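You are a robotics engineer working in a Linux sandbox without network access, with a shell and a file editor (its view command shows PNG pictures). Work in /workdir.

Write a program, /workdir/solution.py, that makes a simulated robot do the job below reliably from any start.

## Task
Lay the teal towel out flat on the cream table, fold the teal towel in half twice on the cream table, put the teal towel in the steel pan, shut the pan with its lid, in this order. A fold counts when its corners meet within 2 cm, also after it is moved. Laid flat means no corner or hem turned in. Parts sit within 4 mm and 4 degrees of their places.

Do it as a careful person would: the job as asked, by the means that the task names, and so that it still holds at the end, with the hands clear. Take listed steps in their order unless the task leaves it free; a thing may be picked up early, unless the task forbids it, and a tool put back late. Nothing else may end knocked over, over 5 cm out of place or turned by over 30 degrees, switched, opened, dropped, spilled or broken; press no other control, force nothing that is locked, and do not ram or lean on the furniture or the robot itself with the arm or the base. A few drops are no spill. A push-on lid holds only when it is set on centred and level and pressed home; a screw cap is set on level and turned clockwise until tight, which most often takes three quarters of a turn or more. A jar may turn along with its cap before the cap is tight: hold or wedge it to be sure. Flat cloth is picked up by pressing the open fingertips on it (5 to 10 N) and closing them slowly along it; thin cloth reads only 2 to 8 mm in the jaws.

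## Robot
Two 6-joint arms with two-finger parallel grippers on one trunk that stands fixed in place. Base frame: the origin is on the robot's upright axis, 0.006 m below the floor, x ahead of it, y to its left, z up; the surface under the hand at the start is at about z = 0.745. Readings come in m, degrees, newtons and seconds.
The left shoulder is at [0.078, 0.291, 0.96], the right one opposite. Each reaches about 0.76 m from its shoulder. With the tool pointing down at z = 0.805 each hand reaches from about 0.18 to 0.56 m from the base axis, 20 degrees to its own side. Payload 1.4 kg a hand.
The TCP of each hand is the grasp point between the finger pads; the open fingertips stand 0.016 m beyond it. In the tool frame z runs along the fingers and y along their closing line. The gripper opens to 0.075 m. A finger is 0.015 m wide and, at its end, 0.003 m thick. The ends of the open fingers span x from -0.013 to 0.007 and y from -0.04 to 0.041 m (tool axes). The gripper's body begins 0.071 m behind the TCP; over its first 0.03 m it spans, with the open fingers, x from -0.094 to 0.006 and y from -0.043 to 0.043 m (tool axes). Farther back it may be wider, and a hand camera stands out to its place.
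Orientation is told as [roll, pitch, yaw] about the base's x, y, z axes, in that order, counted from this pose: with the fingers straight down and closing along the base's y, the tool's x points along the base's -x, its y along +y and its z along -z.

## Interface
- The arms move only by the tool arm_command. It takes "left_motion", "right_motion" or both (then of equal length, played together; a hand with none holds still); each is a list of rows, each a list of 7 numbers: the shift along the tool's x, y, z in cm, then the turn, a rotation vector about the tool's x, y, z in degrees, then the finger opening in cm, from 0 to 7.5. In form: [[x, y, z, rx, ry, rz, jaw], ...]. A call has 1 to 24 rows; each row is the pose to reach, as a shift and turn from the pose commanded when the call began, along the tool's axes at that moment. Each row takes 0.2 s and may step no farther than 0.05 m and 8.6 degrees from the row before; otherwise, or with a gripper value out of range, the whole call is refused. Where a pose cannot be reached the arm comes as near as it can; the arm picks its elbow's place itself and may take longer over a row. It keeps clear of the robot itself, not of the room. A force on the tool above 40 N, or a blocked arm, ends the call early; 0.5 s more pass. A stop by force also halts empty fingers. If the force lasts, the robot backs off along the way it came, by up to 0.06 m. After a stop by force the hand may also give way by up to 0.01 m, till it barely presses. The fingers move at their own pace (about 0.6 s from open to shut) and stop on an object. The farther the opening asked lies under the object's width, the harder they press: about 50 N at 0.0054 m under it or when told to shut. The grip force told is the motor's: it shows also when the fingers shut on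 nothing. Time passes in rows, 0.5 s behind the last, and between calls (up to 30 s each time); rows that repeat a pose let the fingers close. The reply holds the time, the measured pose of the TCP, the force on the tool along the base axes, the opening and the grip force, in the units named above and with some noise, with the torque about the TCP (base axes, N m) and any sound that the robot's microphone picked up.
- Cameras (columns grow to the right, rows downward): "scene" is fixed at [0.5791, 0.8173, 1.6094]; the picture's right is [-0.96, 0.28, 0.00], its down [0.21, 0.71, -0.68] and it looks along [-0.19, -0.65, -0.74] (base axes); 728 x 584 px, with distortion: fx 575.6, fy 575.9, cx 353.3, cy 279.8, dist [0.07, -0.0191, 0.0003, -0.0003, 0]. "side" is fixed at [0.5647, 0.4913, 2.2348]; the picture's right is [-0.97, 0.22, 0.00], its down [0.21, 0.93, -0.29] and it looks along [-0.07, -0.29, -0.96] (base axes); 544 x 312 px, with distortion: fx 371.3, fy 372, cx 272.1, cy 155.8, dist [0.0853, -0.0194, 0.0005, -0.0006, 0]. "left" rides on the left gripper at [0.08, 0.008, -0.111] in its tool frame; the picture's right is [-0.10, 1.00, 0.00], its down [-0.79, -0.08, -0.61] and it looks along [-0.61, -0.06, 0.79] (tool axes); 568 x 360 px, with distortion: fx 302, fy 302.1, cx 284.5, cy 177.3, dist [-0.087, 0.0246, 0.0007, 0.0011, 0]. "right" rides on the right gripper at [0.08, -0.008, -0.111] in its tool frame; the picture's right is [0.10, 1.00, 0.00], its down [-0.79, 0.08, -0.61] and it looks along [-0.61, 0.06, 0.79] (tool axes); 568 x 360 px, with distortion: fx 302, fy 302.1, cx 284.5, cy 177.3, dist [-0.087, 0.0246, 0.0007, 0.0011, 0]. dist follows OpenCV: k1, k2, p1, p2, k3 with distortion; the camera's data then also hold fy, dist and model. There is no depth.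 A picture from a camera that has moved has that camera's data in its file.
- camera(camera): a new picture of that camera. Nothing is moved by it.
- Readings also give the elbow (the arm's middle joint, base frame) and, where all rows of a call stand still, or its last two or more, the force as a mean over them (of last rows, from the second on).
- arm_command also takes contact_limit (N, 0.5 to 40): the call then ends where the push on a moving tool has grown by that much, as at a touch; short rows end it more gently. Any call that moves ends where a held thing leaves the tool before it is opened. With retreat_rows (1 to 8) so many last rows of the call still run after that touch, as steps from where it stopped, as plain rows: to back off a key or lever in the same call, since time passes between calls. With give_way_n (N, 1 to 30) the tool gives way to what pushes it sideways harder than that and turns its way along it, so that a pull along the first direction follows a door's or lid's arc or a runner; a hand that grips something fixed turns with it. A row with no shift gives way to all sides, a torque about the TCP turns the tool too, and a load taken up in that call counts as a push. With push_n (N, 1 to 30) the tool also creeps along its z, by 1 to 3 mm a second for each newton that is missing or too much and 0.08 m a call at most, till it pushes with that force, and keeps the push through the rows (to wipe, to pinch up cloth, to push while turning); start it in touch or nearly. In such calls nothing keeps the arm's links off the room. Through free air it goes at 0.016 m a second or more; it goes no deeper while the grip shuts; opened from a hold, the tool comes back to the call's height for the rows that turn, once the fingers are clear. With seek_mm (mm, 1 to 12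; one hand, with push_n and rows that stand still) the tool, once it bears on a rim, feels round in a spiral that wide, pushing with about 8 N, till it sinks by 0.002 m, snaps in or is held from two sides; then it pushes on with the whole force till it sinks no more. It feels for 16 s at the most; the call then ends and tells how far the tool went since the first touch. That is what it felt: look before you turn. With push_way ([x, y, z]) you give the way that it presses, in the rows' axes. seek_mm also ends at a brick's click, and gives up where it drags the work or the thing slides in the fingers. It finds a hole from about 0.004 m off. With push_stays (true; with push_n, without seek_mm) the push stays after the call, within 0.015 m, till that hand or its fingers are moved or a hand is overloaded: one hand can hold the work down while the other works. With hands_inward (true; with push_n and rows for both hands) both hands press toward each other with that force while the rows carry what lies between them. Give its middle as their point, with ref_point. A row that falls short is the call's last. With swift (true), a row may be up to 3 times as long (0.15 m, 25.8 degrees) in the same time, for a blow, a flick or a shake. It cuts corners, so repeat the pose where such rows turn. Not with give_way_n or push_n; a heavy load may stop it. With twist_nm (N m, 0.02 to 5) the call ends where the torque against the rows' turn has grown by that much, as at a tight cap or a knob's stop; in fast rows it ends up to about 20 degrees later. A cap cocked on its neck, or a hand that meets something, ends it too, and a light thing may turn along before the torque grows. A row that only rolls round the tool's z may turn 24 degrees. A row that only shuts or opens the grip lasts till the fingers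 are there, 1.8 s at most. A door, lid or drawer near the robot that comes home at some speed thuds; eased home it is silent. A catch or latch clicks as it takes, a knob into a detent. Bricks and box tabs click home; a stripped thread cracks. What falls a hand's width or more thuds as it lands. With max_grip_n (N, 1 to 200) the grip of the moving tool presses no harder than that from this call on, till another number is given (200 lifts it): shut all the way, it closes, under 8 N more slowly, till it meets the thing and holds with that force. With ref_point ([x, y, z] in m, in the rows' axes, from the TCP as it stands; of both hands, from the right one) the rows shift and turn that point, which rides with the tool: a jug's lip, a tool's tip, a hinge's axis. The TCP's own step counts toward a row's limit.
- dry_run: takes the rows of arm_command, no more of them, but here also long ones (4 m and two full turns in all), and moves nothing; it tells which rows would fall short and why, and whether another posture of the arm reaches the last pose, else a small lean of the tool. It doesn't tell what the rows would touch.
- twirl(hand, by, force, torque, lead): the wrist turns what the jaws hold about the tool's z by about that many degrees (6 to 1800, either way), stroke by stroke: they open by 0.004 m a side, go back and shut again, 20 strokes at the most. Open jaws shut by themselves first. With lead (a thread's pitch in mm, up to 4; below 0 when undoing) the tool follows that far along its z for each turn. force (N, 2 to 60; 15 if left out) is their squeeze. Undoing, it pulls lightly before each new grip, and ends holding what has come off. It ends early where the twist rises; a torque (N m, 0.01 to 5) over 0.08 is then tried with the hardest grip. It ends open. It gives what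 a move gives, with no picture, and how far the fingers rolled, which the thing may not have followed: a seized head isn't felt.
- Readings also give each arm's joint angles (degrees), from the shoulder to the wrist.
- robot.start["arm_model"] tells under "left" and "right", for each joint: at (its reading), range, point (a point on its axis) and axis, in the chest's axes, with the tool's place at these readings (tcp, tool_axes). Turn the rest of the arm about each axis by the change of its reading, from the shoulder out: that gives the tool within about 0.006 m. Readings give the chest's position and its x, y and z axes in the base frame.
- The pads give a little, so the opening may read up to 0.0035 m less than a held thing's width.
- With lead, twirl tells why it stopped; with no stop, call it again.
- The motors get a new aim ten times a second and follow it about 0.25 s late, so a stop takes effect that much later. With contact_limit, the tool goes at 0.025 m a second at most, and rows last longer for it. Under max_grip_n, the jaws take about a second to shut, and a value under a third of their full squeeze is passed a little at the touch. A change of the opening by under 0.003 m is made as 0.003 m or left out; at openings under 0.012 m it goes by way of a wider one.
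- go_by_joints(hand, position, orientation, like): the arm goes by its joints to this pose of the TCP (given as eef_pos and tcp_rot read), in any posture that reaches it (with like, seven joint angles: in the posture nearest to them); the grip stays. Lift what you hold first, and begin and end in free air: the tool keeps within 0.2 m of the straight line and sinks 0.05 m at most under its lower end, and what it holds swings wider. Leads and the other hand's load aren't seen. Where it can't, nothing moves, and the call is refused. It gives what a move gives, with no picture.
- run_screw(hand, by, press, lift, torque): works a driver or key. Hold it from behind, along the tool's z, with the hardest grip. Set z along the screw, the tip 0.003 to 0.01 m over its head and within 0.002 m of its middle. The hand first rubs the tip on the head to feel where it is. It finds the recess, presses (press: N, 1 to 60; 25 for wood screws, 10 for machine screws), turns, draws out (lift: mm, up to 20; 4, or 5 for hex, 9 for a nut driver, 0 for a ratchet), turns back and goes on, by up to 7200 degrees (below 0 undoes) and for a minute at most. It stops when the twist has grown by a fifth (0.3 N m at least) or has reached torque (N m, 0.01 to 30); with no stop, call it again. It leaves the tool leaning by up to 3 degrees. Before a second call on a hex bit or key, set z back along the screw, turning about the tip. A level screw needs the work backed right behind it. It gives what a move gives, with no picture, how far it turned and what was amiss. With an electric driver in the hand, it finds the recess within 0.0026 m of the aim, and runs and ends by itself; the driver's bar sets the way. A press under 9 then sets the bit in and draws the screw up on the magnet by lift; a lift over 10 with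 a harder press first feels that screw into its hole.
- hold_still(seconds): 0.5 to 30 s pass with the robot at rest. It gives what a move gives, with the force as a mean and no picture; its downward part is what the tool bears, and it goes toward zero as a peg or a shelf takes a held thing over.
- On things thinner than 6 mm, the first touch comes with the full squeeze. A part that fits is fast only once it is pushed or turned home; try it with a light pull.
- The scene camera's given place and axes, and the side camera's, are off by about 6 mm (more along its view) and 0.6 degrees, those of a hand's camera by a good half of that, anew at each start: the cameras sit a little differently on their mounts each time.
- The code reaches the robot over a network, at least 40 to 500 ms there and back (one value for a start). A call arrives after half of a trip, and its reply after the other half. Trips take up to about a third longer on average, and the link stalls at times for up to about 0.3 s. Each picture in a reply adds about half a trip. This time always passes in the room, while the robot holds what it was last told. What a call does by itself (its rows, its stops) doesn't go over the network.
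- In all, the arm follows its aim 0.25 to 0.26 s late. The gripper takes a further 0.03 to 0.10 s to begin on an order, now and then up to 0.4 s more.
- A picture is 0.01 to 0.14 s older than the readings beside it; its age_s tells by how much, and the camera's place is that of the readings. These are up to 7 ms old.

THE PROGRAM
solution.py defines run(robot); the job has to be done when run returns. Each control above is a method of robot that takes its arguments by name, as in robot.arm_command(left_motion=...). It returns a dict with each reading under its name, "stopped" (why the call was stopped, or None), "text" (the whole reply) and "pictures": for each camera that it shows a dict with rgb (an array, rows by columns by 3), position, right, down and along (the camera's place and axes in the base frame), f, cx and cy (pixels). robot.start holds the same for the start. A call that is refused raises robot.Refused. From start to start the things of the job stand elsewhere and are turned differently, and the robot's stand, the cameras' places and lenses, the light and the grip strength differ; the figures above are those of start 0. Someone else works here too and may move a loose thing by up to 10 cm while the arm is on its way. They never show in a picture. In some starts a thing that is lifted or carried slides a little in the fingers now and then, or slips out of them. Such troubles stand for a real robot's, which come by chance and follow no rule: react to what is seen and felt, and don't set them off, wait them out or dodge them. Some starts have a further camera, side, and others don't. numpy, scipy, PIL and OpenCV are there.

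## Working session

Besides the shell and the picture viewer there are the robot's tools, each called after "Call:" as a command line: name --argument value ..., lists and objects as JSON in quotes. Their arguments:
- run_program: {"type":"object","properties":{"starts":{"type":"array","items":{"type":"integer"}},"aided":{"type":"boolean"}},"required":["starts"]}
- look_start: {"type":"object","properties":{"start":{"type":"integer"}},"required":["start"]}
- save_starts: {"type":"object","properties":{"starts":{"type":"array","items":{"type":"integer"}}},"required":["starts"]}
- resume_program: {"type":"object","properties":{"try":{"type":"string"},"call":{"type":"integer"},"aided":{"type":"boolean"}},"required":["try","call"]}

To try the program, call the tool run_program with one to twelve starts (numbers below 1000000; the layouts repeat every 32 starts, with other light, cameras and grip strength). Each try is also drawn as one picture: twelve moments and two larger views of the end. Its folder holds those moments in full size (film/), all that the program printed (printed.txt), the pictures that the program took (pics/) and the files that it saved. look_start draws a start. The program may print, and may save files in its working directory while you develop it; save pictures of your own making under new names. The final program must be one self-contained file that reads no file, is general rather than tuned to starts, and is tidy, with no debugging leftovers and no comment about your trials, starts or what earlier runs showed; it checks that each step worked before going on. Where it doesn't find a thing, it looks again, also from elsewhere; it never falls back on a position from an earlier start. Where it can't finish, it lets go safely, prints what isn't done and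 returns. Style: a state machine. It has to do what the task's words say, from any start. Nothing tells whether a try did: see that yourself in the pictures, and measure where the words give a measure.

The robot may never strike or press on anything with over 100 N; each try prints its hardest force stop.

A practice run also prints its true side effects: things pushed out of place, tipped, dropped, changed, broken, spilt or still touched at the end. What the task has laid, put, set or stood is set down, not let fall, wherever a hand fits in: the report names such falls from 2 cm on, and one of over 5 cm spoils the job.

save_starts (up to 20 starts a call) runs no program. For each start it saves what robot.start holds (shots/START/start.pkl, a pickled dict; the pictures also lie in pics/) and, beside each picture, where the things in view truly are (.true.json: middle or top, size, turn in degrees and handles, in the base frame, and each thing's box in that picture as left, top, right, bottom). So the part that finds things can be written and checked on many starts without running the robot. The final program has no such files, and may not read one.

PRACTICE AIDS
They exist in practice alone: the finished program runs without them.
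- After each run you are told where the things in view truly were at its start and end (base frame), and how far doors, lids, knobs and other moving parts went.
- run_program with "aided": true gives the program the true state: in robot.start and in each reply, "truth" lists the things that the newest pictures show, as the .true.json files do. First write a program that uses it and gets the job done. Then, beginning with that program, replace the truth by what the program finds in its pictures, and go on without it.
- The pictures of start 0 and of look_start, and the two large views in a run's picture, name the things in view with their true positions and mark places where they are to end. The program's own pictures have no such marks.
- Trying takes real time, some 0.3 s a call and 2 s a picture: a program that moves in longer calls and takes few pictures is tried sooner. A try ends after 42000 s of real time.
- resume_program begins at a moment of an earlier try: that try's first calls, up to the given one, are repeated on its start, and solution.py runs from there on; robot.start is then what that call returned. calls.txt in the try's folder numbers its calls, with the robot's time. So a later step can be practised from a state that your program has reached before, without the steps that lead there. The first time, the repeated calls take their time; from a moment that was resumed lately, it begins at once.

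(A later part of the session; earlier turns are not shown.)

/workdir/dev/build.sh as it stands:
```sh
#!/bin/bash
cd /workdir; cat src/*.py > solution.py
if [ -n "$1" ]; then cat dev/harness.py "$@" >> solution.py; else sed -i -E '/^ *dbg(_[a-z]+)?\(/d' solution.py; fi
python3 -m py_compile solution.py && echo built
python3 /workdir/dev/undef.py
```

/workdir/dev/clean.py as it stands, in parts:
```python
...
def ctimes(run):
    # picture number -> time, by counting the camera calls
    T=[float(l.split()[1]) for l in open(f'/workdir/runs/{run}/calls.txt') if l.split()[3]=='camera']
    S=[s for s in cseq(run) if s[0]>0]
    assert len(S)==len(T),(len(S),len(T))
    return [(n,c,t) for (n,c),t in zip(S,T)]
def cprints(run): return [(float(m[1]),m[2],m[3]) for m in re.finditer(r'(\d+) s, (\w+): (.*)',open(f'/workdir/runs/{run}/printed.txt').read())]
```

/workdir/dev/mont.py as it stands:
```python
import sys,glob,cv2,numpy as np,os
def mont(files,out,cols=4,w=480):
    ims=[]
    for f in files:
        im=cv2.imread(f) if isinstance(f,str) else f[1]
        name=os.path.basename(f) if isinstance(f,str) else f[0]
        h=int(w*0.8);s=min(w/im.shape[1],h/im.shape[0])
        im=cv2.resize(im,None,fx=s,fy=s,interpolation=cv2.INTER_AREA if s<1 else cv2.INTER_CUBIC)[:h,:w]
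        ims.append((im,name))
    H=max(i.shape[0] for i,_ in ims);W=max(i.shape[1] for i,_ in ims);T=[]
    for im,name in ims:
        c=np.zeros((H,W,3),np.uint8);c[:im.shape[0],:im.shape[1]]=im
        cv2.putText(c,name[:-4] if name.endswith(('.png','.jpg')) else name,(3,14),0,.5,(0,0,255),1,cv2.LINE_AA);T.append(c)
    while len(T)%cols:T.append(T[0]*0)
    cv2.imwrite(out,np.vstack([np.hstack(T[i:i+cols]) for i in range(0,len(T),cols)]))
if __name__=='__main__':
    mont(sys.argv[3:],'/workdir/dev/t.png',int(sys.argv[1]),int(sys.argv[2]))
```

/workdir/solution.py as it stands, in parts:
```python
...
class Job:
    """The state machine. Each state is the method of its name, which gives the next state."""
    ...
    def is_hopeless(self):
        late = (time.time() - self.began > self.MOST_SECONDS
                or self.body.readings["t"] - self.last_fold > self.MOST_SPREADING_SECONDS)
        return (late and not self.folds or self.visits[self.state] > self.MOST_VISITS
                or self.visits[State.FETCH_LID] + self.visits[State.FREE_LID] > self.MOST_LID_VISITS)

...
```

```bash
cd /workdir; python3 dev/wrap.py; dev/build.sh; cp solution.py dev/solution_129.py; rm -rf dev/src_129; cp -r src dev/src_129; grep -c dbg solution.py; diff dev/solution_125.py solution.py; df -h /workdir | tail -1; python3 - <<'EOF'
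import importlib.util,pickle
s=importlib.util.spec_from_file_location('s','/workdir/solution.py');m=importlib.util.module_from_spec(s)
import sys;sys.modules['s']=m;s.loader.exec_module(m)
R=type('R',(),{})();R.start=pickle.load(open('/workdir/shots/0/start.pkl','rb'))
j=m.Job(R);print(j.is_hopeless());j.began-=15001;print(j.is_hopeless())
EOF
```

```text
built
undefined set() set() unused set()
0
7a8
> import time
770c771
<         score /= 1 + (length(self.grid - self.corner) / 0.03) ** 2
---
>         score /= 1 + (0.77 * length(self.grid - self.corner) / reach) ** 2
1809a1811,1815
> def beside_deck(points):
>     """How far points are from the robot's deck, seen from above; below zero if under it."""
>     return outside(level_pose(DECK.mean(axis=0), 0, 0), np.ptp(DECK, axis=0)[:2] / 2, points)
> 
> 
1811,1813c1817,1818
<     """How far the rim of the pan or the lid is from the robot's deck, seen from above; below zero if under it."""
<     deck = level_pose(DECK.mean(axis=0), 0, 0)
<     return outside(deck, np.ptp(DECK, axis=0)[:2] / 2, border(place.p, place.yaw, OUTER_HALF)).min()
---
>     """The same for the rim of the pan or the lid."""
>     return beside_deck(border(place.p, place.yaw, OUTER_HALF)).min()
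1902a1908
>         self.missed = []        # the grips that have failed since it was last picked up
1915,1916c1921,1923
<                 found[hand, yaw, lean] = (max(lean, -2 * lean) * DEG + 0.5 * sway
<                                           + 0.1 * roll + 20 * max(0.0, 0.04 - deck_gap(pose)))
---
>                 misses = sum(length(turn_vector(grip.axes.T @ pose.axes)) < 20 * DEG for grip in self.missed)
>                 found[hand, yaw, lean] = (max(lean, -2 * lean) * DEG + 0.5 * sway + 0.1 * roll + 0.1 * misses
>                                           + 20 * max(0.0, 0.04 - deck_gap(pose)))
1947c1954,1955
<         grid = grid[(length(grid - SHOULDER["left"][:2]) < 0.62) & (outside(scene.table, TABLE_HALF, grid) < -0.07)]
---
>         grid = grid[(length(grid - SHOULDER["left"][:2]) < 0.62) & (outside(scene.table, TABLE_HALF, grid) < -0.07)
>                     & (beside_deck(grid) > 0.085)]
1990,1991c1998,2003
<         """A thing's place as seen from just above a grip on it, where the arm errs as it will at the grip."""
<         body, known = self.body, self.scene.places[name]
---
>         """A thing's place as seen from just above a grip on it, where the arm errs as it will at the grip.
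> 
>         So close by, only a part of its frame shows. In doubt, a look from farther off tells whether it has been moved,
>         and the lid is aimed at by its knob.
>         """
>         body, scene, known = self.body, self.scene, self.scene.places[name]
1993,2000c2005,2016
<         body.travel({hand: posture_for(hand, above), OTHER[hand]: rest_posture(OTHER[hand], 40 * DEG)}, JAW_OPEN)
<         if not self.scene.locate(name, [body.look(hand)]):
<             self.scene.find(name)
<             body.go_to(hand, above)
<         seen = self.scene.places[name]
<         if length(seen.p - known.p) > 0.02:
<             raise StepFailed(f"the {name} has been moved")
<         return level_pose(seen.p, place.p[2], place.yaw + wrap(seen.yaw - place.yaw, np.pi))
---
>         postures = {hand: posture_for(hand, above), OTHER[hand]: rest_posture(OTHER[hand], 40 * DEG)}
>         body.travel(postures, JAW_OPEN)
>         knob = None
>         if not scene.locate(name, [body.look(hand)]) or length(scene.places[name].p - known.p) > 0.015:
>             if length(scene.find(name).p - known.p) > 0.02:
>                 raise StepFailed(f"the {name} has been moved")
>             body.travel(postures, JAW_OPEN)
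>             if name == "lid":
>                 knob = find_knob([body.look(hand)], known.p, [known.p[2] + self.KNOB_HEIGHT])
>         seen = scene.places[name]
>         centre = knob if knob is not None and length((knob - seen.p)[:2]) < 0.03 else seen.p
>         return level_pose(centre, place.p[2], place.yaw + wrap(seen.yaw - place.yaw, np.pi))
2012a2029
>         self.missed.append(move.grip)
2015c2032
<         self.held, self.taken_from = body.pose(hand).inverse() @ lid, lid
---
>         self.held, self.taken_from, self.missed = body.pose(hand).inverse() @ lid, lid, []
2234c2251,2252
<     MOST_SECONDS, MOST_SPREADING_SECONDS = 12000, 3600  # for the towel in all, and for getting it flat once
---
>     MOST_SPREADING_SECONDS = 3600  # by the robot's clock, for getting the towel flat once
>     MOST_SECONDS = 15000           # by the wall clock, for the towel in all
2247c2265,2266
<         self.deadline = self.body.readings["t"] + self.MOST_SPREADING_SECONDS
---
>         self.began = time.time()
>         self.last_fold = self.body.readings["t"]
2281,2283c2300,2303
<         return (self.visits[self.state] > self.MOST_VISITS
<                 or self.visits[State.FETCH_LID] + self.visits[State.FREE_LID] > self.MOST_LID_VISITS
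<                 or self.body.readings["t"] > self.deadline and not self.folds)
---
>         late = (time.time() - self.began > self.MOST_SECONDS
>                 or self.body.readings["t"] - self.last_fold > self.MOST_SPREADING_SECONDS)
>         return (late and not self.folds or self.visits[self.state] > self.MOST_VISITS
>                 or self.visits[State.FETCH_LID] + self.visits[State.FREE_LID] > self.MOST_LID_VISITS)
2325,2326c2345,2346
<         gap = np.median([spread(np.vstack([stack.corners(0.045, 0.01), *self.covered.get(hand, [])]))
<                          for stack in stacks])
---
>         _, gap, widest = sorted(spread(np.vstack([stack.corners(0.045, 0.01), *self.covered.get(hand, [])]))
>                                 for stack in stacks)
2333c2353,2354
<         return max(gap + (0.004 if at_wall else 0.0007), last.notch(), self.overhang + 0.0085 if gap < 0.0128 else 0.0)
---
>         return max(gap + (0.004 if at_wall else 0.0007), widest - 0.004, last.notch(),
>                    self.overhang + 0.0085 if gap < 0.0128 else 0.0)
2608c2629
<         self.deadline = min(body.readings["t"] + self.MOST_SPREADING_SECONDS, self.MOST_SECONDS)
---
>         self.last_fold = body.readings["t"]
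/dev/vda        252G  6.2G   76G   8% /
False
True
```

Call:
run_program --starts '[2022,2023,2024,2025,2026,2027,2028,2029,2030,2031]'

```text
start 2022: the program ran to its end; ended at 1174 s after 692 calls; force stops 1, the hardest at 40 N; side effects: none; picture: runs/129_start2022/film.png
truly, at the start (base frame, m): teal towel middle [0.452, 0.002, 0.757], its own corners [[0.545, 0.065, 0.74], [0.479, -0.074, 0.746], [0.476, -0.018, 0.798], [0.341, 0.095, 0.737]], 26% lying open; cream table top [0.543, 0.015, 0.734], turned -87.0 degrees; steel pan top [0.47, -0.426, 0.738], turned 12.0 degrees; steel pan middle [0.47, -0.426, 0.764], turned 12.0 degrees; clear pan lid middle [0.508, 0.463, 0.754], turned -61.0 degrees
truly, at the end (base frame, m): teal towel middle [0.464, -0.415, 0.752], its own corners [[0.402, -0.307, 0.765], [0.388, -0.327, 0.748], [0.392, -0.317, 0.741], [0.394, -0.316, 0.77]], 25% lying open; cream table top [0.543, 0.015, 0.734], turned -87.0 degrees; steel pan top [0.467, -0.414, 0.738], turned 11.0 degrees; steel pan middle [0.467, -0.414, 0.764], turned 11.0 degrees; clear pan lid middle [0.469, -0.412, 0.806], turned -169.0 degrees
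427 s, CHECK_FOLD: the corners lie within 20 mm
889 s, CHECK_FOLD: the corners lie within 14 mm
932 s, CHECK_FOLD: the corners lie within 14 mm
1001 s, CHECK_PAN: the corners lie within 16 mm

start 2023: the program ran to its end; ended at 2086 s after 1024 calls; force stops 0; side effects: none; picture: runs/129_start2023/film.png
truly, at the start (base frame, m): teal towel middle [0.386, -0.153, 0.76], its own corners [[0.486, -0.11, 0.745], [0.371, -0.227, 0.742], [0.387, -0.162, 0.803], [0.295, -0.033, 0.742]], 29% lying open; cream table top [0.479, -0.13, 0.739], turned -104.0 degrees; steel pan top [0.417, -0.47, 0.743], turned 159.0 degrees; steel pan middle [0.417, -0.47, 0.769], turned 159.0 degrees; clear pan lid middle [0.438, 0.25, 0.759], turned 63.0 degrees
truly, at the end (base frame, m): teal towel middle [0.419, -0.457, 0.755], its own corners [[0.393, -0.337, 0.746], [0.394, -0.342, 0.763], [0.398, -0.33, 0.756], [0.387, -0.336, 0.751]], 25% lying open; cream table top [0.479, -0.13, 0.739], turned -104.0 degrees; steel pan top [0.42, -0.459, 0.743], turned 160.0 degrees; steel pan middle [0.42, -0.459, 0.769], turned 160.0 degrees; clear pan lid middle [0.42, -0.458, 0.811], turned -20.0 degrees
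93 s, CLEAR_SITE: the fingers missed the lid's knob
1123 s, CHECK_FOLD: the corners lie within 14 mm
1208 s, CHECK_PAN: the corners lie within 27 mm
1696 s, CHECK_FOLD: the corners lie within 18 mm
1744 s, STOW: the fingers didn't get hold of all layers
1787 s, CHECK_FOLD: the corners lie within 19 mm
1872 s, CHECK_PAN: the corners lie within 17 mm

start 2024: the program ran to its end; ended at 6351 s after 3410 calls; force stops 0; side effects: none; picture: runs/129_start2024/film.png
truly, at the start (base frame, m): teal towel middle [0.359, 0.004, 0.771], its own corners [[0.449, 0.057, 0.753], [0.354, -0.08, 0.751], [0.424, -0.041, 0.775], [0.253, 0.111, 0.752]], 25% lying open; cream table top [0.524, 0.01, 0.749], turned -84.0 degrees; steel pan top [0.532, -0.296, 0.753], turned 1.0 degrees; steel pan middle [0.532, -0.296, 0.779], turned 1.0 degrees; clear pan lid middle [0.536, 0.353, 0.769], turned 111.0 degrees
truly, at the end (base frame, m): teal towel middle [0.396, 0.215, 0.763], its own corners [[0.477, 0.13, 0.771], [0.465, 0.116, 0.769], [0.448, 0.122, 0.79], [0.472, 0.114, 0.752]], 25% lying open; cream table top [0.524, 0.01, 0.749], turned -84.0 degrees; steel pan top [0.532, -0.296, 0.753], turned 1.0 degrees; steel pan middle [0.532, -0.296, 0.779], turned 1.0 degrees; clear pan lid middle [0.456, 0.542, 0.769], turned 104.0 degrees
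675 s, CHECK_FOLD: the corners lie within 18 mm
724 s, CHECK_FOLD: the corners lie within 16 mm
787 s, CHECK_PAN: the towel has come unfolded
954 s, TAKE_FLAP: the towel isn't where it was expected
1466 s, LAY_OUT: something slipped out of the fingers
2006 s, CHECK_FOLD: the corners lie within 46 mm
2587 s, CHECK_FOLD: the corners lie within 59 mm
3058 s, CHECK_FOLD: the corners lie within 43 mm
3291 s, LAY_OUT: the hands don't hold a long side
4299 s, CHECK_FOLD: the corners lie within 21 mm
5516 s, LAY_OUT: something slipped out of the fingers
6336 s, CHECK_FOLD: the corners lie within 29 mm
Not done: lay the towel out flat and fold it; fold it again; put it in the pan; shut the pan

start 2025: the program ran to its end; ended at 1288 s after 691 calls; force stops 0; side effects: none; picture: runs/129_start2025/film.png
truly, at the start (base frame, m): teal towel middle [0.303, -0.24, 0.754], its own corners [[0.405, -0.224, 0.735], [0.269, -0.318, 0.735], [0.343, -0.305, 0.768], [0.249, -0.098, 0.735]], 25% lying open; cream table top [0.392, -0.294, 0.732], turned -138.0 degrees; steel pan top [0.095, -0.549, 0.736], turned -156.0 degrees; steel pan middle [0.095, -0.549, 0.762], turned -156.0 degrees; clear pan lid middle [0.614, 0.031, 0.752], turned 129.0 degrees
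truly, at the end (base frame, m): teal towel middle [0.106, -0.583, 0.748], its own corners [[0.023, -0.65, 0.752], [0.023, -0.681, 0.739], [0.025, -0.679, 0.745], [0.017, -0.685, 0.751]], 27% lying open; cream table top [0.392, -0.294, 0.732], turned -138.0 degrees; steel pan top [0.093, -0.587, 0.736], turned 180.0 degrees; steel pan middle [0.093, -0.587, 0.762], turned 180.0 degrees; clear pan lid middle [0.091, -0.588, 0.804], turned 180.0 degrees
507 s, CHECK_FOLD: the corners lie within 14 mm
579 s, CHECK_PAN: the towel has come unfolded
1011 s, CHECK_FOLD: the corners lie within 15 mm
1090 s, CHECK_PAN: the corners lie within 8 mm

start 2026: the program ran to its end; ended at 3667 s after 1946 calls; force stops 0; side effects: none; picture: runs/129_start2026/film.png
truly, at the start (base frame, m): teal towel middle [0.45, -0.056, 0.759], its own corners [[0.546, -0.01, 0.74], [0.435, -0.139, 0.739], [0.512, -0.107, 0.76], [0.357, 0.064, 0.739]], 25% lying open; cream table top [0.555, -0.038, 0.736], turned -96.0 degrees; steel pan top [0.393, -0.463, 0.74], turned -48.0 degrees; steel pan middle [0.393, -0.463, 0.766], turned -48.0 degrees; clear pan lid middle [0.586, 0.321, 0.756], turned -63.0 degrees
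truly, at the end (base frame, m): teal towel middle [0.4, -0.458, 0.752], its own corners [[0.436, -0.342, 0.743], [0.436, -0.334, 0.76], [0.441, -0.337, 0.754], [0.444, -0.34, 0.746]], 26% lying open; cream table top [0.555, -0.038, 0.736], turned -96.0 degrees; steel pan top [0.391, -0.468, 0.74], turned -48.0 degrees; steel pan middle [0.391, -0.468, 0.766], turned -48.0 degrees; clear pan lid middle [0.391, -0.47, 0.808], turned -48.0 degrees
983 s, CHECK_FOLD: the corners lie within 21 mm
1278 s, LAY_OUT: the hands don't hold a long side
1876 s, CHECK_FOLD: the corners lie within 13 mm
1923 s, CHECK_FOLD: the corners lie within 12 mm
2006 s, CHECK_PAN: the towel has come unfolded
2486 s, CHECK_FOLD: the corners lie within 15 mm
2526 s, CHECK_FOLD: the corners lie within 10 mm
2567 s, STOW: the fingers didn't get hold of all layers
2600 s, CHECK_FOLD: the corners lie within 14 mm
2677 s, CHECK_PAN: the towel has come unfolded
3268 s, CHECK_FOLD: the corners lie within 15 mm
3315 s, CHECK_FOLD: the corners lie within 16 mm
3356 s, STOW: the fingers didn't get hold of all layers
3398 s, CHECK_FOLD: the corners lie within 9 mm
3471 s, CHECK_PAN: the corners lie within 11 mm

start 2027: the program ran to its end; ended at 6300 s after 3544 calls; force stops 3, the hardest at 40 N; side effects: none; picture: runs/129_start2027/film.png
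truly, at the start (base frame, m): teal towel middle [0.391, -0.135, 0.76], its own corners [[0.479, -0.072, 0.744], [0.402, -0.22, 0.741], [0.45, -0.175, 0.781], [0.278, -0.04, 0.741]], 26% lying open; cream table top [0.468, -0.143, 0.738], turned -99.0 degrees; steel pan top [0.409, -0.467, 0.742], turned 40.0 degrees; steel pan middle [0.409, -0.467, 0.768], turned 40.0 degrees; clear pan lid middle [0.476, 0.196, 0.758], turned -138.0 degrees
truly, at the end (base frame, m): teal towel middle [0.424, 0.004, 0.756], its own corners [[0.426, -0.151, 0.741], [0.407, 0.077, 0.751], [0.376, 0.092, 0.741], [0.436, -0.156, 0.749]], 30% lying open; cream table top [0.468, -0.143, 0.738], turned -99.0 degrees; steel pan top [0.409, -0.467, 0.742], turned 40.0 degrees; steel pan middle [0.409, -0.467, 0.768], turned 40.0 degrees; clear pan lid middle [0.386, 0.377, 0.758], turned -96.0 degrees
78 s, CLEAR_SITE: something slipped out of the fingers
267 s, TAKE_FLAP: the towel isn't where it was expected
798 s, FOLD_AGAIN: the fingers didn't get hold of both layers
1110 s, LAY_OUT: the hands don't hold a long side
1607 s, CHECK_FOLD: the corners lie within 25 mm
1797 s, STRETCH: something slipped out of the fingers
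2446 s, CHECK_FOLD: the corners lie within 27 mm
3929 s, CHECK_FOLD: the corners lie within 19 mm
3993 s, CHECK_PAN: the towel has come unfolded
4354 s, CHECK_FOLD: the corners lie within 26 mm
5170 s, FOLD_AGAIN: the fingers didn't get hold of both layers
6117 s, CHECK_FOLD: the corners lie within 26 mm
Not done: lay the towel out flat and fold it; fold it again; put it in the pan; shut the pan

start 2028: the program ran to its end; ended at 3955 s after 2355 calls; force stops 3, the hardest at 43 N; side effects: none; picture: runs/129_start2028/film.png
truly, at the start (base frame, m): teal towel middle [0.361, -0.091, 0.763], its own corners [[0.451, -0.026, 0.748], [0.376, -0.172, 0.744], [0.39, -0.108, 0.808], [0.246, 0.002, 0.745]], 28% lying open; cream table top [0.511, -0.084, 0.742], turned -89.0 degrees; steel pan top [0.502, -0.421, 0.746], turned -63.0 degrees; steel pan middle [0.502, -0.421, 0.772], turned -63.0 degrees; clear pan lid middle [0.413, 0.268, 0.762], turned 151.0 degrees
truly, at the end (base frame, m): teal towel middle [0.5, -0.417, 0.758], its own corners [[0.624, -0.413, 0.755], [0.631, -0.42, 0.762], [0.617, -0.425, 0.771], [0.624, -0.428, 0.751]], 26% lying open; cream table top [0.511, -0.084, 0.742], turned -89.0 degrees; steel pan top [0.499, -0.416, 0.746], turned -64.0 degrees; steel pan middle [0.499, -0.416, 0.772], turned -64.0 degrees; clear pan lid middle [0.497, -0.416, 0.814], turned 116.0 degrees
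437 s, CHECK_FOLD: the corners lie within 21 mm
792 s, CHECK_FOLD: the corners lie within 20 mm
1138 s, CHECK_FOLD: the corners lie within 21 mm
1584 s, CHECK_FOLD: the corners lie within 18 mm
1651 s, CHECK_PAN: the corners lie within 29 mm
2172 s, CHECK_FOLD: the corners lie within 21 mm
2499 s, CHECK_FOLD: the corners lie within 25 mm
2688 s, TAKE_FLAP: the towel isn't where it was expected
3036 s, FOLD_AGAIN: the fingers didn't get hold of both layers
3517 s, CHECK_FOLD: the corners lie within 17 mm
3554 s, STOW: the fingers didn't get hold of all layers
3589 s, CHECK_FOLD: the corners lie within 15 mm
3636 s, STOW: the fingers didn't get hold of all layers
3670 s, CHECK_FOLD: the corners lie within 11 mm
3737 s, CHECK_PAN: the corners lie within 15 mm
3758 s, FETCH_LID: something slipped out of the fingers
3788 s, FETCH_LID: something slipped out of the fingers

start 2029: the program ran to its end; ended at 3620 s after 1827 calls; force stops 0; side effects: face towel on the floor; picture: runs/129_start2029/film.png
truly, at the start (base frame, m): teal towel middle [0.353, 0.217, 0.761], its own corners [[0.412, 0.307, 0.744], [0.4, 0.16, 0.749], [0.417, 0.211, 0.787], [0.212, 0.268, 0.741]], 26% lying open; cream table top [0.456, 0.194, 0.738], turned -58.0 degrees; steel pan top [0.645, -0.089, 0.742], turned 147.0 degrees; steel pan middle [0.645, -0.089, 0.768], turned 147.0 degrees; clear pan lid middle [0.207, 0.462, 0.758], turned 24.0 degrees
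truly, at the end (base frame, m): teal towel middle [0.586, -0.548, 0.024], its own corners [[0.684, -0.457, 0.003], [0.7, -0.569, 0.001], [0.593, -0.461, 0.001], [0.531, -0.644, 0.001]], 23% lying open; cream table top [0.456, 0.194, 0.738], turned -58.0 degrees; steel pan top [0.611, -0.1, 0.742], turned 147.0 degrees; steel pan middle [0.611, -0.1, 0.768], turned 147.0 degrees; clear pan lid middle [0.207, 0.462, 0.758], turned 24.0 degrees
210 s, TAKE_TAIL: a part of the towel is out of reach
300 s, TAKE_TAIL: a part of the towel is out of reach
1387 s, TAKE_TAIL: a part of the towel is out of reach
1795 s, TAKE_TAIL: the towel wasn't seen
1854 s, GRAB: the towel wasn't seen
1911 s, GRAB: the towel wasn't seen
1969 s, GRAB: the towel wasn't seen
2025 s, GRAB: the towel wasn't seen
2078 s, GRAB: the towel wasn't seen
2135 s, GRAB: the towel wasn't seen
2195 s, GRAB: the towel wasn't seen
2226 s, CLEAR_SITE: the towel wasn't seen
2285 s, GRAB: the towel wasn't seen
2343 s, GRAB: the towel wasn't seen
2399 s, GRAB: the towel wasn't seen
2457 s, GRAB: the towel wasn't seen
2516 s, GRAB: the towel wasn't seen
2575 s, GRAB: the towel wasn't seen
2632 s, GRAB: the towel wasn't seen
2687 s, GRAB: the towel wasn't seen
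2740 s, GRAB: the towel wasn't seen
2796 s, GRAB: the towel wasn't seen
2856 s, GRAB: the towel wasn't seen
2912 s, GRAB: the towel wasn't seen
2965 s, GRAB: the towel wasn't seen
3019 s, GRAB: the towel wasn't seen
3071 s, GRAB: the towel wasn't seen
3124 s, GRAB: the towel wasn't seen
3177 s, GRAB: the towel wasn't seen
3207 s, CLEAR_SITE: the towel wasn't seen
3269 s, GRAB: the towel wasn't seen
3328 s, GRAB: the towel wasn't seen
3383 s, GRAB: the towel wasn't seen
3440 s, GRAB: the towel wasn't seen
3496 s, GRAB: the towel wasn't seen
3553 s, GRAB: the towel wasn't seen
3608 s, GRAB: the towel wasn't seen
Not done: lay the towel out flat and fold it; fold it again; put it in the pan; shut the pan

start 2030: the program ran to its end; ended at 4213 s after 2256 calls; force stops 0; side effects: none; picture: runs/129_start2030/film.png
truly, at the start (base frame, m): teal towel middle [0.532, 0.026, 0.764], its own corners [[0.613, 0.097, 0.747], [0.549, -0.054, 0.745], [0.578, 0.008, 0.8], [0.413, 0.112, 0.745]], 26% lying open; cream table top [0.637, 0.024, 0.742], turned -87.0 degrees; steel pan top [0.669, -0.333, 0.746], turned 59.0 degrees; steel pan middle [0.669, -0.333, 0.772], turned 59.0 degrees; clear pan lid middle [0.563, 0.357, 0.762], turned -147.0 degrees
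truly, at the end (base frame, m): teal towel middle [0.618, -0.318, 0.761], its own corners [[0.496, -0.342, 0.767], [0.504, -0.338, 0.749], [0.506, -0.338, 0.754], [0.498, -0.346, 0.76]], 25% lying open; cream table top [0.637, 0.024, 0.742], turned -87.0 degrees; steel pan top [0.625, -0.325, 0.746], turned 62.0 degrees; steel pan middle [0.625, -0.325, 0.772], turned 62.0 degrees; clear pan lid middle [0.627, -0.324, 0.814], turned -118.0 degrees
584 s, CHECK_FOLD: the corners lie within 18 mm
634 s, CHECK_FOLD: the corners lie within 16 mm
711 s, CHECK_PAN: the corners lie within 21 mm
1191 s, CHECK_FOLD: the corners lie within 19 mm
1237 s, CHECK_FOLD: the corners lie within 19 mm
1306 s, CHECK_PAN: the towel has come unfolded
1882 s, CHECK_FOLD: the corners lie within 23 mm
2351 s, CHECK_FOLD: the corners lie within 17 mm
2397 s, CHECK_FOLD: the corners lie within 20 mm
2779 s, CHECK_FOLD: the corners lie within 13 mm
2819 s, CHECK_FOLD: the corners lie within 14 mm
2890 s, CHECK_PAN: the towel has come unfolded
3295 s, CHECK_FOLD: the corners lie within 18 mm
3342 s, CHECK_FOLD: the corners lie within 14 mm
3408 s, CHECK_PAN: the towel has come unfolded
3818 s, CHECK_FOLD: the corners lie within 17 mm
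3867 s, CHECK_FOLD: the corners lie within 8 mm
3907 s, STOW: the fingers didn't get hold of all layers
3948 s, CHECK_FOLD: the corners lie within 8 mm
4018 s, CHECK_PAN: the corners lie within 16 mm

start 2031: the program ran to its end; ended at 1419 s after 821 calls; force stops 1, the hardest at 40 N; side effects: none; picture: runs/129_start2031/film.png
truly, at the start (base frame, m): teal towel middle [0.437, -0.016, 0.755], its own corners [[0.534, 0.037, 0.739], [0.455, -0.087, 0.746], [0.46, -0.044, 0.791], [0.341, 0.098, 0.736]], 27% lying open; cream table top [0.465, -0.042, 0.733], turned -95.0 degrees; steel pan top [0.446, -0.356, 0.737], turned -63.0 degrees; steel pan middle [0.446, -0.356, 0.763], turned -63.0 degrees; clear pan lid middle [0.381, 0.319, 0.753], turned -24.0 degrees
truly, at the end (base frame, m): teal towel middle [0.456, -0.365, 0.749], its own corners [[0.518, -0.258, 0.74], [0.52, -0.262, 0.758], [0.534, -0.257, 0.752], [0.53, -0.258, 0.741]], 26% lying open; cream table top [0.465, -0.042, 0.733], turned -95.0 degrees; steel pan top [0.448, -0.364, 0.737], turned -63.0 degrees; steel pan middle [0.448, -0.364, 0.763], turned -63.0 degrees; clear pan lid middle [0.446, -0.364, 0.805], turned -63.0 degrees
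552 s, CHECK_FOLD: the corners lie within 18 mm
596 s, CHECK_FOLD: the corners lie within 17 mm
659 s, CHECK_PAN: the towel has come unfolded
1134 s, CHECK_FOLD: the corners lie within 17 mm
1178 s, CHECK_FOLD: the corners lie within 16 mm
1252 s, CHECK_PAN: the corners lie within 17 mm
```

```bash
cd /workdir; python3 - <<'EOF'
import numpy as np, itertools
C={2022:[[0.402,-0.307,0.765],[0.388,-0.327,0.748],[0.392,-0.317,0.741],[0.394,-0.316,0.77]],
2023:[[0.393,-0.337,0.746],[0.394,-0.342,0.763],[0.398,-0.33,0.756],[0.387,-0.336,0.751]],
2025:[[0.023,-0.65,0.752],[0.023,-0.681,0.739],[0.025,-0.679,0.745],[0.017,-0.685,0.751]],
2026:[[0.436,-0.342,0.743],[0.436,-0.334,0.76],[0.441,-0.337,0.754],[0.444,-0.34,0.746]],
2028:[[0.624,-0.413,0.755],[0.631,-0.42,0.762],[0.617,-0.425,0.771],[0.624,-0.428,0.751]],
2030:[[0.496,-0.342,0.767],[0.504,-0.338,0.749],[0.506,-0.338,0.754],[0.498,-0.346,0.76]],
2031:[[0.518,-0.258,0.74],[0.52,-0.262,0.758],[0.534,-0.257,0.752],[0.53,-0.258,0.741]]}
for k,c in C.items():
    c=np.array(c);P=list(itertools.combinations(range(4),2))
    print(k,'horizontal',[round(1000*np.linalg.norm((c[a]-c[b])[:2])) for a,b in P],'3d max',round(1000*max(np.linalg.norm(c[a]-c[b]) for a,b in P)))
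EOF
cat dev/t130.py dev/clean.py; ls runs/129_start2029 runs/129_start2025; cat src/37_stack.py
```

```text
2022 horizontal [24, 14, 12, 11, 13, 2] 3d max 30
2023 horizontal [5, 9, 6, 13, 9, 13] 3d max 18
2025 horizontal [31, 29, 36, 3, 7, 10] 3d max 36
2026 horizontal [8, 7, 8, 6, 10, 4] 3d max 19
2028 horizontal [10, 14, 15, 15, 11, 8] 3d max 21
2030 horizontal [9, 11, 4, 2, 10, 11] 3d max 20
2031 horizontal [4, 16, 12, 15, 11, 4] 3d max 20
import sys,glob,cv2,numpy as np,re
sys.path.insert(0,'dev')
from mont import mont
d=sys.argv[1]; t0,t1,n=map(float,sys.argv[2:5]); cam=sys.argv[5] if len(sys.argv)>5 else 'scene'
T={int(l.split()[0]):float(l.split()[1]) for l in open(d+'/calls.txt')}; T[0]=0
F=sorted((int(re.findall(r'(\d+)_[a-z]+.png',f)[0]),f) for f in glob.glob(d+f'/pics/*_{cam}.png'))
F=[(k,f) for k,f in F if t0<=T.get(k,1e9)<=t1]
F=[F[i] for i in sorted(set(np.linspace(0,len(F)-1,int(n)).round().astype(int)))]
cols=int(np.ceil(np.sqrt(len(F)*1.3)))
mont([(f'{k} {T[k]:.0f}s',cv2.imread(f)) for k,f in F],'dev/t.png',cols,1500//cols)
exec(open('/workdir/dev/load.py').read())
def cpic(run,n):
    f=glob.glob(f'/workdir/runs/{run}/pics/{n:03d}_*.png')[0]; d=json.load(open(f[:-3]+'json')); d['rgb']=cv2.imread(f)[...,::-1].copy()
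    p=Picture(f[:-4].split('_')[-1],d); p.n=n; return p
def cseq(run):
    return sorted((int(os.path.basename(f).split('_')[0]),os.path.basename(f).split('_')[1][:-4]) for f in glob.glob(f'/workdir/runs/{run}/pics/*.png'))
def look_point(p,z):
    # the place between the fingertips
    ray=p.camera.axes@np.array([0,(150-p.middle[1])/p.focal[1],1]); return (p.camera.p+ray*(z-p.camera.p[2])/ray[2])[:2]
def stack_img(s,pts,label):
    g=s.grey-np.median(s.grey[s.cloth]); im=np.clip(128+g*500,0,255).astype(np.uint8); im=cv2.cvtColor(cv2.resize(im,None,fx=3,fy=3),cv2.COLOR_GRAY2BGR)
    for k,q in enumerate(pts):
        d=s.corner-q; cv2.circle(im,(int(3*(25+1000*d@s.out)),int(3*(25+1000*d@s.side))),3,(0,0,255) if k==0 else (255,0,0),-1)
    return (label,im[:240])
def ctimes(run):
    # picture number -> time, by counting the camera calls
    T=[float(l.split()[1]) for l in open(f'/workdir/runs/{run}/calls.txt') if l.split()[3]=='camera']
    S=[s for s in cseq(run) if s[0]>0]
    assert len(S)==len(T),(len(S),len(T))
    return [(n,c,t) for (n,c),t in zip(S,T)]
def cprints(run): return [(float(m[1]),m[2],m[3]) for m in re.finditer(r'(\d+) s, (\w+): (.*)',open(f'/workdir/runs/{run}/printed.txt').read())]
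runs/129_start2025:
calls.txt
film
film.png
pics
printed.txt
solution.py

runs/129_start2029:
calls.txt
film
film.png
pics
printed.txt
solution.py


# ---------------------------------------------------------------- measuring a fold

def spread(points):
    """The largest distance between any two points."""
    return length(points[:, None] - points).max()


class Stack:
    """Layers that end in a corner, which points between the ways out and side, as one picture shows them."""

    CELL, MARGIN, CLEAR_STEP = 0.001, 0.025, 0.06

    def __init__(self, picture, z, near, out, side, radius=0.05):
        inward = np.arange(-self.MARGIN, 0.075, self.CELL)
        self.out, self.side = out, side
        self.corner = Outline([picture], z, near, radius + 0.07).corner(out + side, near, radius)
        self.grid = self.corner - inward[:, None, None] * side - inward[None, :, None] * out
        pixels = picture.project(at_height(self.grid, z))
        self.cloth, self.grey = sample(picture.towel, pixels) > 0.5, sample(picture.grey, pixels)
        self.cells = self.grid[ndimage.binary_erosion(self.cloth)]
        self.slant = (picture.camera.p[:2] - self.corner) / (picture.camera.p[2] - z)
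        if len(self.cells) < 1000:
            raise StepFailed("the towel isn't where it was expected")

    def sticking_out(self, *shares):
        """The outermost corners, seen along ways between side (share 0) and out (share 1)."""
        return self.cells[[np.argmax(self.cells @ (share * self.out + (1 - share) * self.side)) for share in shares]]

    def notch(self, share=0.8):
        """How far to the side other layers stand out beyond the one that shows farthest out."""
        return np.ptp(self.sticking_out(0.15, share) @ self.side)

    def top_corner(self, reach):
        """Where the top layer's edges meet, no farther in than that; each shows as a step up from its shadow."""
        score = (self.last_edges(self.cloth, self.grey) + 0.02) * (self.last_edges(self.cloth.T, self.grey.T).T + 0.02)
        score /= 1 + (0.77 * length(self.grid - self.corner) / reach) ** 2
        count = round((self.MARGIN + reach) / self.CELL)
        return self.grid[np.unravel_index(score[:count, :count].argmax(), (count, count))]

    def corners(self, reach, rise):
        """The outermost corners, and that of the top layer, which lies higher than they by the rise."""
        return np.vstack([self.top_corner(reach) + rise * self.slant, self.sticking_out(0.25, 0.5, 0.75)])

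    def last_edges(self, cloth, grey):
        """For each cell, how clearly an edge runs down its column from there, with no other edge farther in."""
        step = np.roll(grey, -2, axis=1) - np.roll(grey, 1, axis=1)
        step -= np.maximum(ndimage.median_filter(step, (3, 13)), 0)
        step = np.where(np.roll(cloth, 3, axis=1), step / self.CLEAR_STEP, 1.0)
        step = np.clip(np.where(cloth, step, 0), -1.5, 1.5)
        lines = np.max([np.mean([np.roll(step, (-down, -round(slant * down)), axis=(0, 1)) for down in range(2, 24)],
                                axis=0)
                        for slant in np.arange(-0.3, 0.31, 0.075)], axis=0)
        lines = np.interp(lines, (0.2, 0.7, 1.5), (0, 0.8, 1))
        lines[:, 72:] = 0
        return lines * (1 - np.max([np.roll(lines, -shift, axis=1) for shift in range(7, 28)], axis=0))
```

```bash
cd /workdir; sed -n 275,372p src/80_job.py; grep -n "def handy_spot" -A22 src/60_world.py; grep -n "def choose_site" -A30 src/*.py
```

```text
                    hands.pinch_tip(hand, spot, out)
                self.holder, self.tails, self.missed, self.hems = hand, 0, [], []
                return State.TAKE_TAIL
        raise StepFailed("the towel is out of reach")

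    def take_tail(self):
        """Let the towel hang, trail its lowest corner out on the table, and pinch that with the other hand."""
        body, hands, site, hand, other = self.body, self.hands, self.site, self.holder, OTHER[self.holder]
        homeward = np.clip(-SIDE[hand] * site.p[1] - 0.03, 0, 0.12)
        start, end = site.to_base([[-0.04, SIDE[hand] * (y + homeward), 0] for y in (-0.17, 0.2)])[:, :2]
        start = self.scene.handy_spot(start, {hand: 0.6, other: 0.46})
        for _ in range(3):
            end = self.scene.handy_spot(start + 0.37 * unit(end - start), {hand: 0.58}, clear_of=())
        way = unit(end - start)
        hands.carry({hand: [body.tip(hand) + UP * 0.05]
                     + [at_height(start + 0.13 * way, site.p[2] + z) for z in (0.36, 0.57)]},
                    0.5, self.pointing(135))
        self.hang = self.hanging_length(hand)
        body.travel({other: rest_posture(other, 15 * DEG)})
        travel = np.linspace(0, length(end - start), 4)
        heights = np.sqrt(np.maximum((self.hang + np.array([0.04, -0.03, -0.035, -0.035])) ** 2 - travel ** 2,
                                     0.12 ** 2))
        path = np.column_stack([start + travel[:, None] * way, site.p[2] + heights])
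        hands.carry({hand: np.vstack([path, at_height(end, site.p[2] + min(heights[-1], 0.19))])}, 0.6)

        def tail():
            return self.outline([self.scene.view(other, start + 0.08 * way, 0.33)], CLOTH, whole=True).tip(-way)

        self.tails += 1
        if self.hang > self.DIAGONAL_HANG or self.tails > 1:
            tip, out = tail()
            if length(tip - end) > 0.27 and hands.gets_at(other, tip - 0.05 * out):
                hands.pinch_lone_tip(other, tip, out)
                return State.STRETCH
        hands.carry({hand: [at_height(end + 0.02 * way, site.p[2] + 0.035)]})
        hands.let_go({hand: UP * 0.12})
        body.travel({hand: rest_posture(hand, 15 * DEG)}, JAW_OPEN)
        tip, out = tail()
        self.holder = other if hands.gets_at(other, tip - 0.07 * out) else hand
        if self.holder == hand:
            body.travel({other: rest_posture(other, 15 * DEG)})
        hands.pinch_lone_tip(self.holder, tip, out)
        return State.TAKE_TAIL

    def hand_over(self):
        """Go on with the corner just taken, and give up the older grip."""
        old, new = self.holder, OTHER[self.holder]
        side = SIDE[old]
        self.hands.carry({new: self.site.to_base([[-0.04, -side * 0.05, 0.36]]),
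                          old: self.site.to_base([[-0.04, side * 0.15, 0.36 - 0.4 * self.hang]])},
                         yaws=self.pointing(135))
        self.hands.let_go({old: self.site.axes @ [0, side * 0.09, 0.03]})
        self.body.travel({old: rest_posture(old, 10 * DEG)}, JAW_OPEN)
        self.holder = new
        return State.TAKE_TAIL

    def stretch(self):
        """Pull the towel taut between the hands: the span tells whether they hold opposite corners."""
        self.hands.carry(self.both((-0.06, 0.28, 0.3), (-0.11, 0.3, 0.36)), yaws=self.pointing(110))
        span = self.hands.tighten(0.55)
        dbg("span", span)
        if span > 0.45:
            return State.TAKE_FLAP
        if self.tails < 5:
            return State.HAND_OVER
        raise StepFailed("the hands don't get hold of opposite corners")

    def take_flap(self):
        """Lay the towel down along its diagonal, and move one hand to the corner of the half that lies on top."""
        body, site = self.body, self.site
        span = length(body.tip("left") - body.tip("right"))
        farther = OTHER[self.scene.nearer_hand(site.p)]
        usual = site.to_base([-0.045, SIDE[farther] * 0.097, 0])
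        ahead, aside, _ = at_height(self.scene.handy_spot(usual, {farther: 0.48}) - usual[:2], 0) @ site.axes
        self.hands.carry(self.both((-0.13 + ahead / 2, 0.25, span), (-0.03 + ahead, 0.18, span),
                                   (0.14 + ahead, 0.04, span), aside=aside))
        pictures = [body.look(name) for name in HANDS + ("scene",)]
        outline, ends = self.outline(pictures, CLOTH), {hand: body.tip(hand)[:2] for hand in HANDS}
        along = unit(ends["left"] - ends["right"])
        outs = {hand: unit(leftward(along) + SIDE[hand] * 0.25 * along) for hand in HANDS}
        tips = {hand: sum(ends.values()) / 2 + 0.185 * leftward(along) + SIDE[hand] * 0.097 * along for hand in HANDS}
        for hand in HANDS:
            with suppress(StepFailed):
                corner = outline.corner(outs[hand], tips[hand], 0.08)
                if np.all(length(outline.cut_off - corner) > 0.012):
                    tips[hand] = corner

        def contrast(hand):
            way = unit(ends[OTHER[hand]] - SIDE[hand] * 0.03 * along - tips[hand])
            return sum(hem_contrast(p, site.p[2] + 1.5 * CLOTH, tips[hand] + 0.14 * way, tips[hand] + 0.24 * way)
                       for p in pictures)

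        hand = max(HANDS, key=contrast)
        dbg("contrast", np.array([contrast(h) for h in HANDS], float))
        self.hands.let_go({hand: site.axes @ [0, SIDE[hand] * 0.03, 0.1]})
        self.hands.pinch_tip(hand, tips[hand], outs[hand])
        self.hems = [-1]
        return State.LAY_OUT
103:    def handy_spot(self, spot, reaches, clear_of=("lid", "pan")):
104-        """A place near that spot on the table, clear of the robot and within these distances of its shoulders."""
105-        grid = plan_grid(spot, 0, 0.2, 0.01).reshape(-1, 2)
106-        lacks = [length(grid - SHOULDER[hand][:2]) - reach for hand, reach in reaches.items()]
107-        lacks += [2 * (0.05 - self.room_at(grid, clear_of)), 2 * (0.27 - grid[:, 0])]
108-        return grid[(length(grid - spot[:2]) + 3 * np.maximum(lacks, 0).sum(axis=0)).argmin()]
109-
110-    def floor(self, spot):
111-        """The height of what a towel lies on there."""
112-        return self.table_z + SOLIDS["lid"][0, 1, 2] * (outside(self.places["lid"], OUTER_HALF, spot) < 0)
113-
114-    def tour(self, hand, targets):
115-        """Pictures of each target from postures as unlike as can be."""
116-        chosen = []
117-        away = rest_posture(OTHER[hand], 70 * DEG)
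118-        for target, count in targets:
119-            options = [q for q in self.viewpoints(hand, target, (0.36, 0.46, 0.6))
120-                       if arms_gap({hand: q, OTHER[hand]: away}) > 0.04]
121-            for _ in range(count if options else 0):
122-                chosen.append(max(options,
123-                                  key=lambda q: min([length((q - c) * [1, 1, 1, 1, 1.5, 1]) for c in chosen] + [2])
124-                                  - 3 * length(forward(hand, q)[0].p - target)))
125-        pictures = []
src/32_table.py:46:def choose_site(table, pan):
src/32_table.py-47-    """Where to spread the towel (x across it, y along it): in easy reach, clear of the pan, with room for the lid."""
src/32_table.py-48-    centres = plan_grid((0.45, 0.05), 0, 0.38, 0.01)[:, 31:49].reshape(-1, 2)
src/32_table.py-49-    best = (np.inf, None)
src/32_table.py-50-    for yaw in np.arange(-40, 41, 5) * DEG:
src/32_table.py-51-        rim = centres[:, None] + np.vstack([border((0, 0), yaw, TOWEL_HALF), border((0, 0), yaw, TOWEL_HALF / 2)[::4]])
src/32_table.py-52-        to_pan, to_edge = outside(pan, OUTER_HALF, rim).min(axis=1), -outside(table, TABLE_HALF, rim).max(axis=1)
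src/32_table.py-53-        to_lid = TABLE_HALF[1] - 2 * OUTER_HALF[0] - table.from_base(at_height(rim, 0))[..., 1].max(axis=1)
src/32_table.py-54-        nearest = rim[..., 0].min(axis=1)
src/32_table.py-55-        lacks = [(14, 0.03 - to_pan), (1, 0.06 - to_pan), (14, 0.015 - to_edge), (2, 0.04 - to_edge),
src/32_table.py-56-                 (4, 0.03 - to_lid), (0.7, 0.08 - to_lid), (3, 0.265 - nearest), (10, 0.2 - nearest),
src/32_table.py-57-                 (0.3, centres[:, 0] - 0.42), (0.3, np.abs(centres[:, 1] - 0.02))]
src/32_table.py-58-        for hand in HANDS:
src/32_table.py-59-            to_hem = length(centres + SIDE[hand] * TOWEL_HALF[1] * leftward(heading(yaw)) - SHOULDER[hand][:2])
src/32_table.py-60-            lacks += [(2, to_hem - 0.43), (6, to_hem - 0.5)]
src/32_table.py-61-        cost = sum(weight * np.maximum(lack, 0) for weight, lack in lacks) + 0.2 * abs(yaw)
src/32_table.py-62-        if cost.min() < best[0]:
src/32_table.py-63-            best = (cost.min(), level_pose(centres[cost.argmin()], table.p[2], yaw))
src/32_table.py-64-    return best[1]
```

```bash
cd /workdir; python3 dev/t130.py runs/129_start2029 1640 1800 16; cp dev/t.png dev/t1.png; cat > dev/t144.py <<'EOF'
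exec(open('/workdir/dev/clean.py').read())
ims=[]
for run in ('129_start2025','129_start2022'):
    t=[p for p in cprints(run) if p[1]=='CHECK_PAN'][-1][0]
    T=ctimes(run)
    k=max(i for i,x in enumerate(T) if x[2]<=t+0.6)
    for n,c,tt in T[k-4:k+1]:
        print(run,n,c,tt)
        ims.append((f'{run[-4:]} {n} {tt:.0f}',cv2.imread(glob.glob(f'/workdir/runs/{run}/pics/{n:03d}_*.png')[0])))
    n,c,tt=T[-1];ims.append((f'{run[-4:]} {n} {tt:.0f}',cv2.imread(glob.glob(f'/workdir/runs/{run}/pics/{n:03d}_*.png')[0])))
mont(ims,'/workdir/dev/t.png',3,568)
EOF
python3 dev/t144.py
```

```text
129_start2025 627 right 1082.1
129_start2025 629 right 1084.2
129_start2025 631 right 1086.6
129_start2025 633 right 1087.8
129_start2025 635 right 1089.7
129_start2022 629 right 994.6
129_start2022 631 right 996.0
129_start2022 633 right 997.8
129_start2022 635 right 999.4
129_start2022 637 right 1001.4
```

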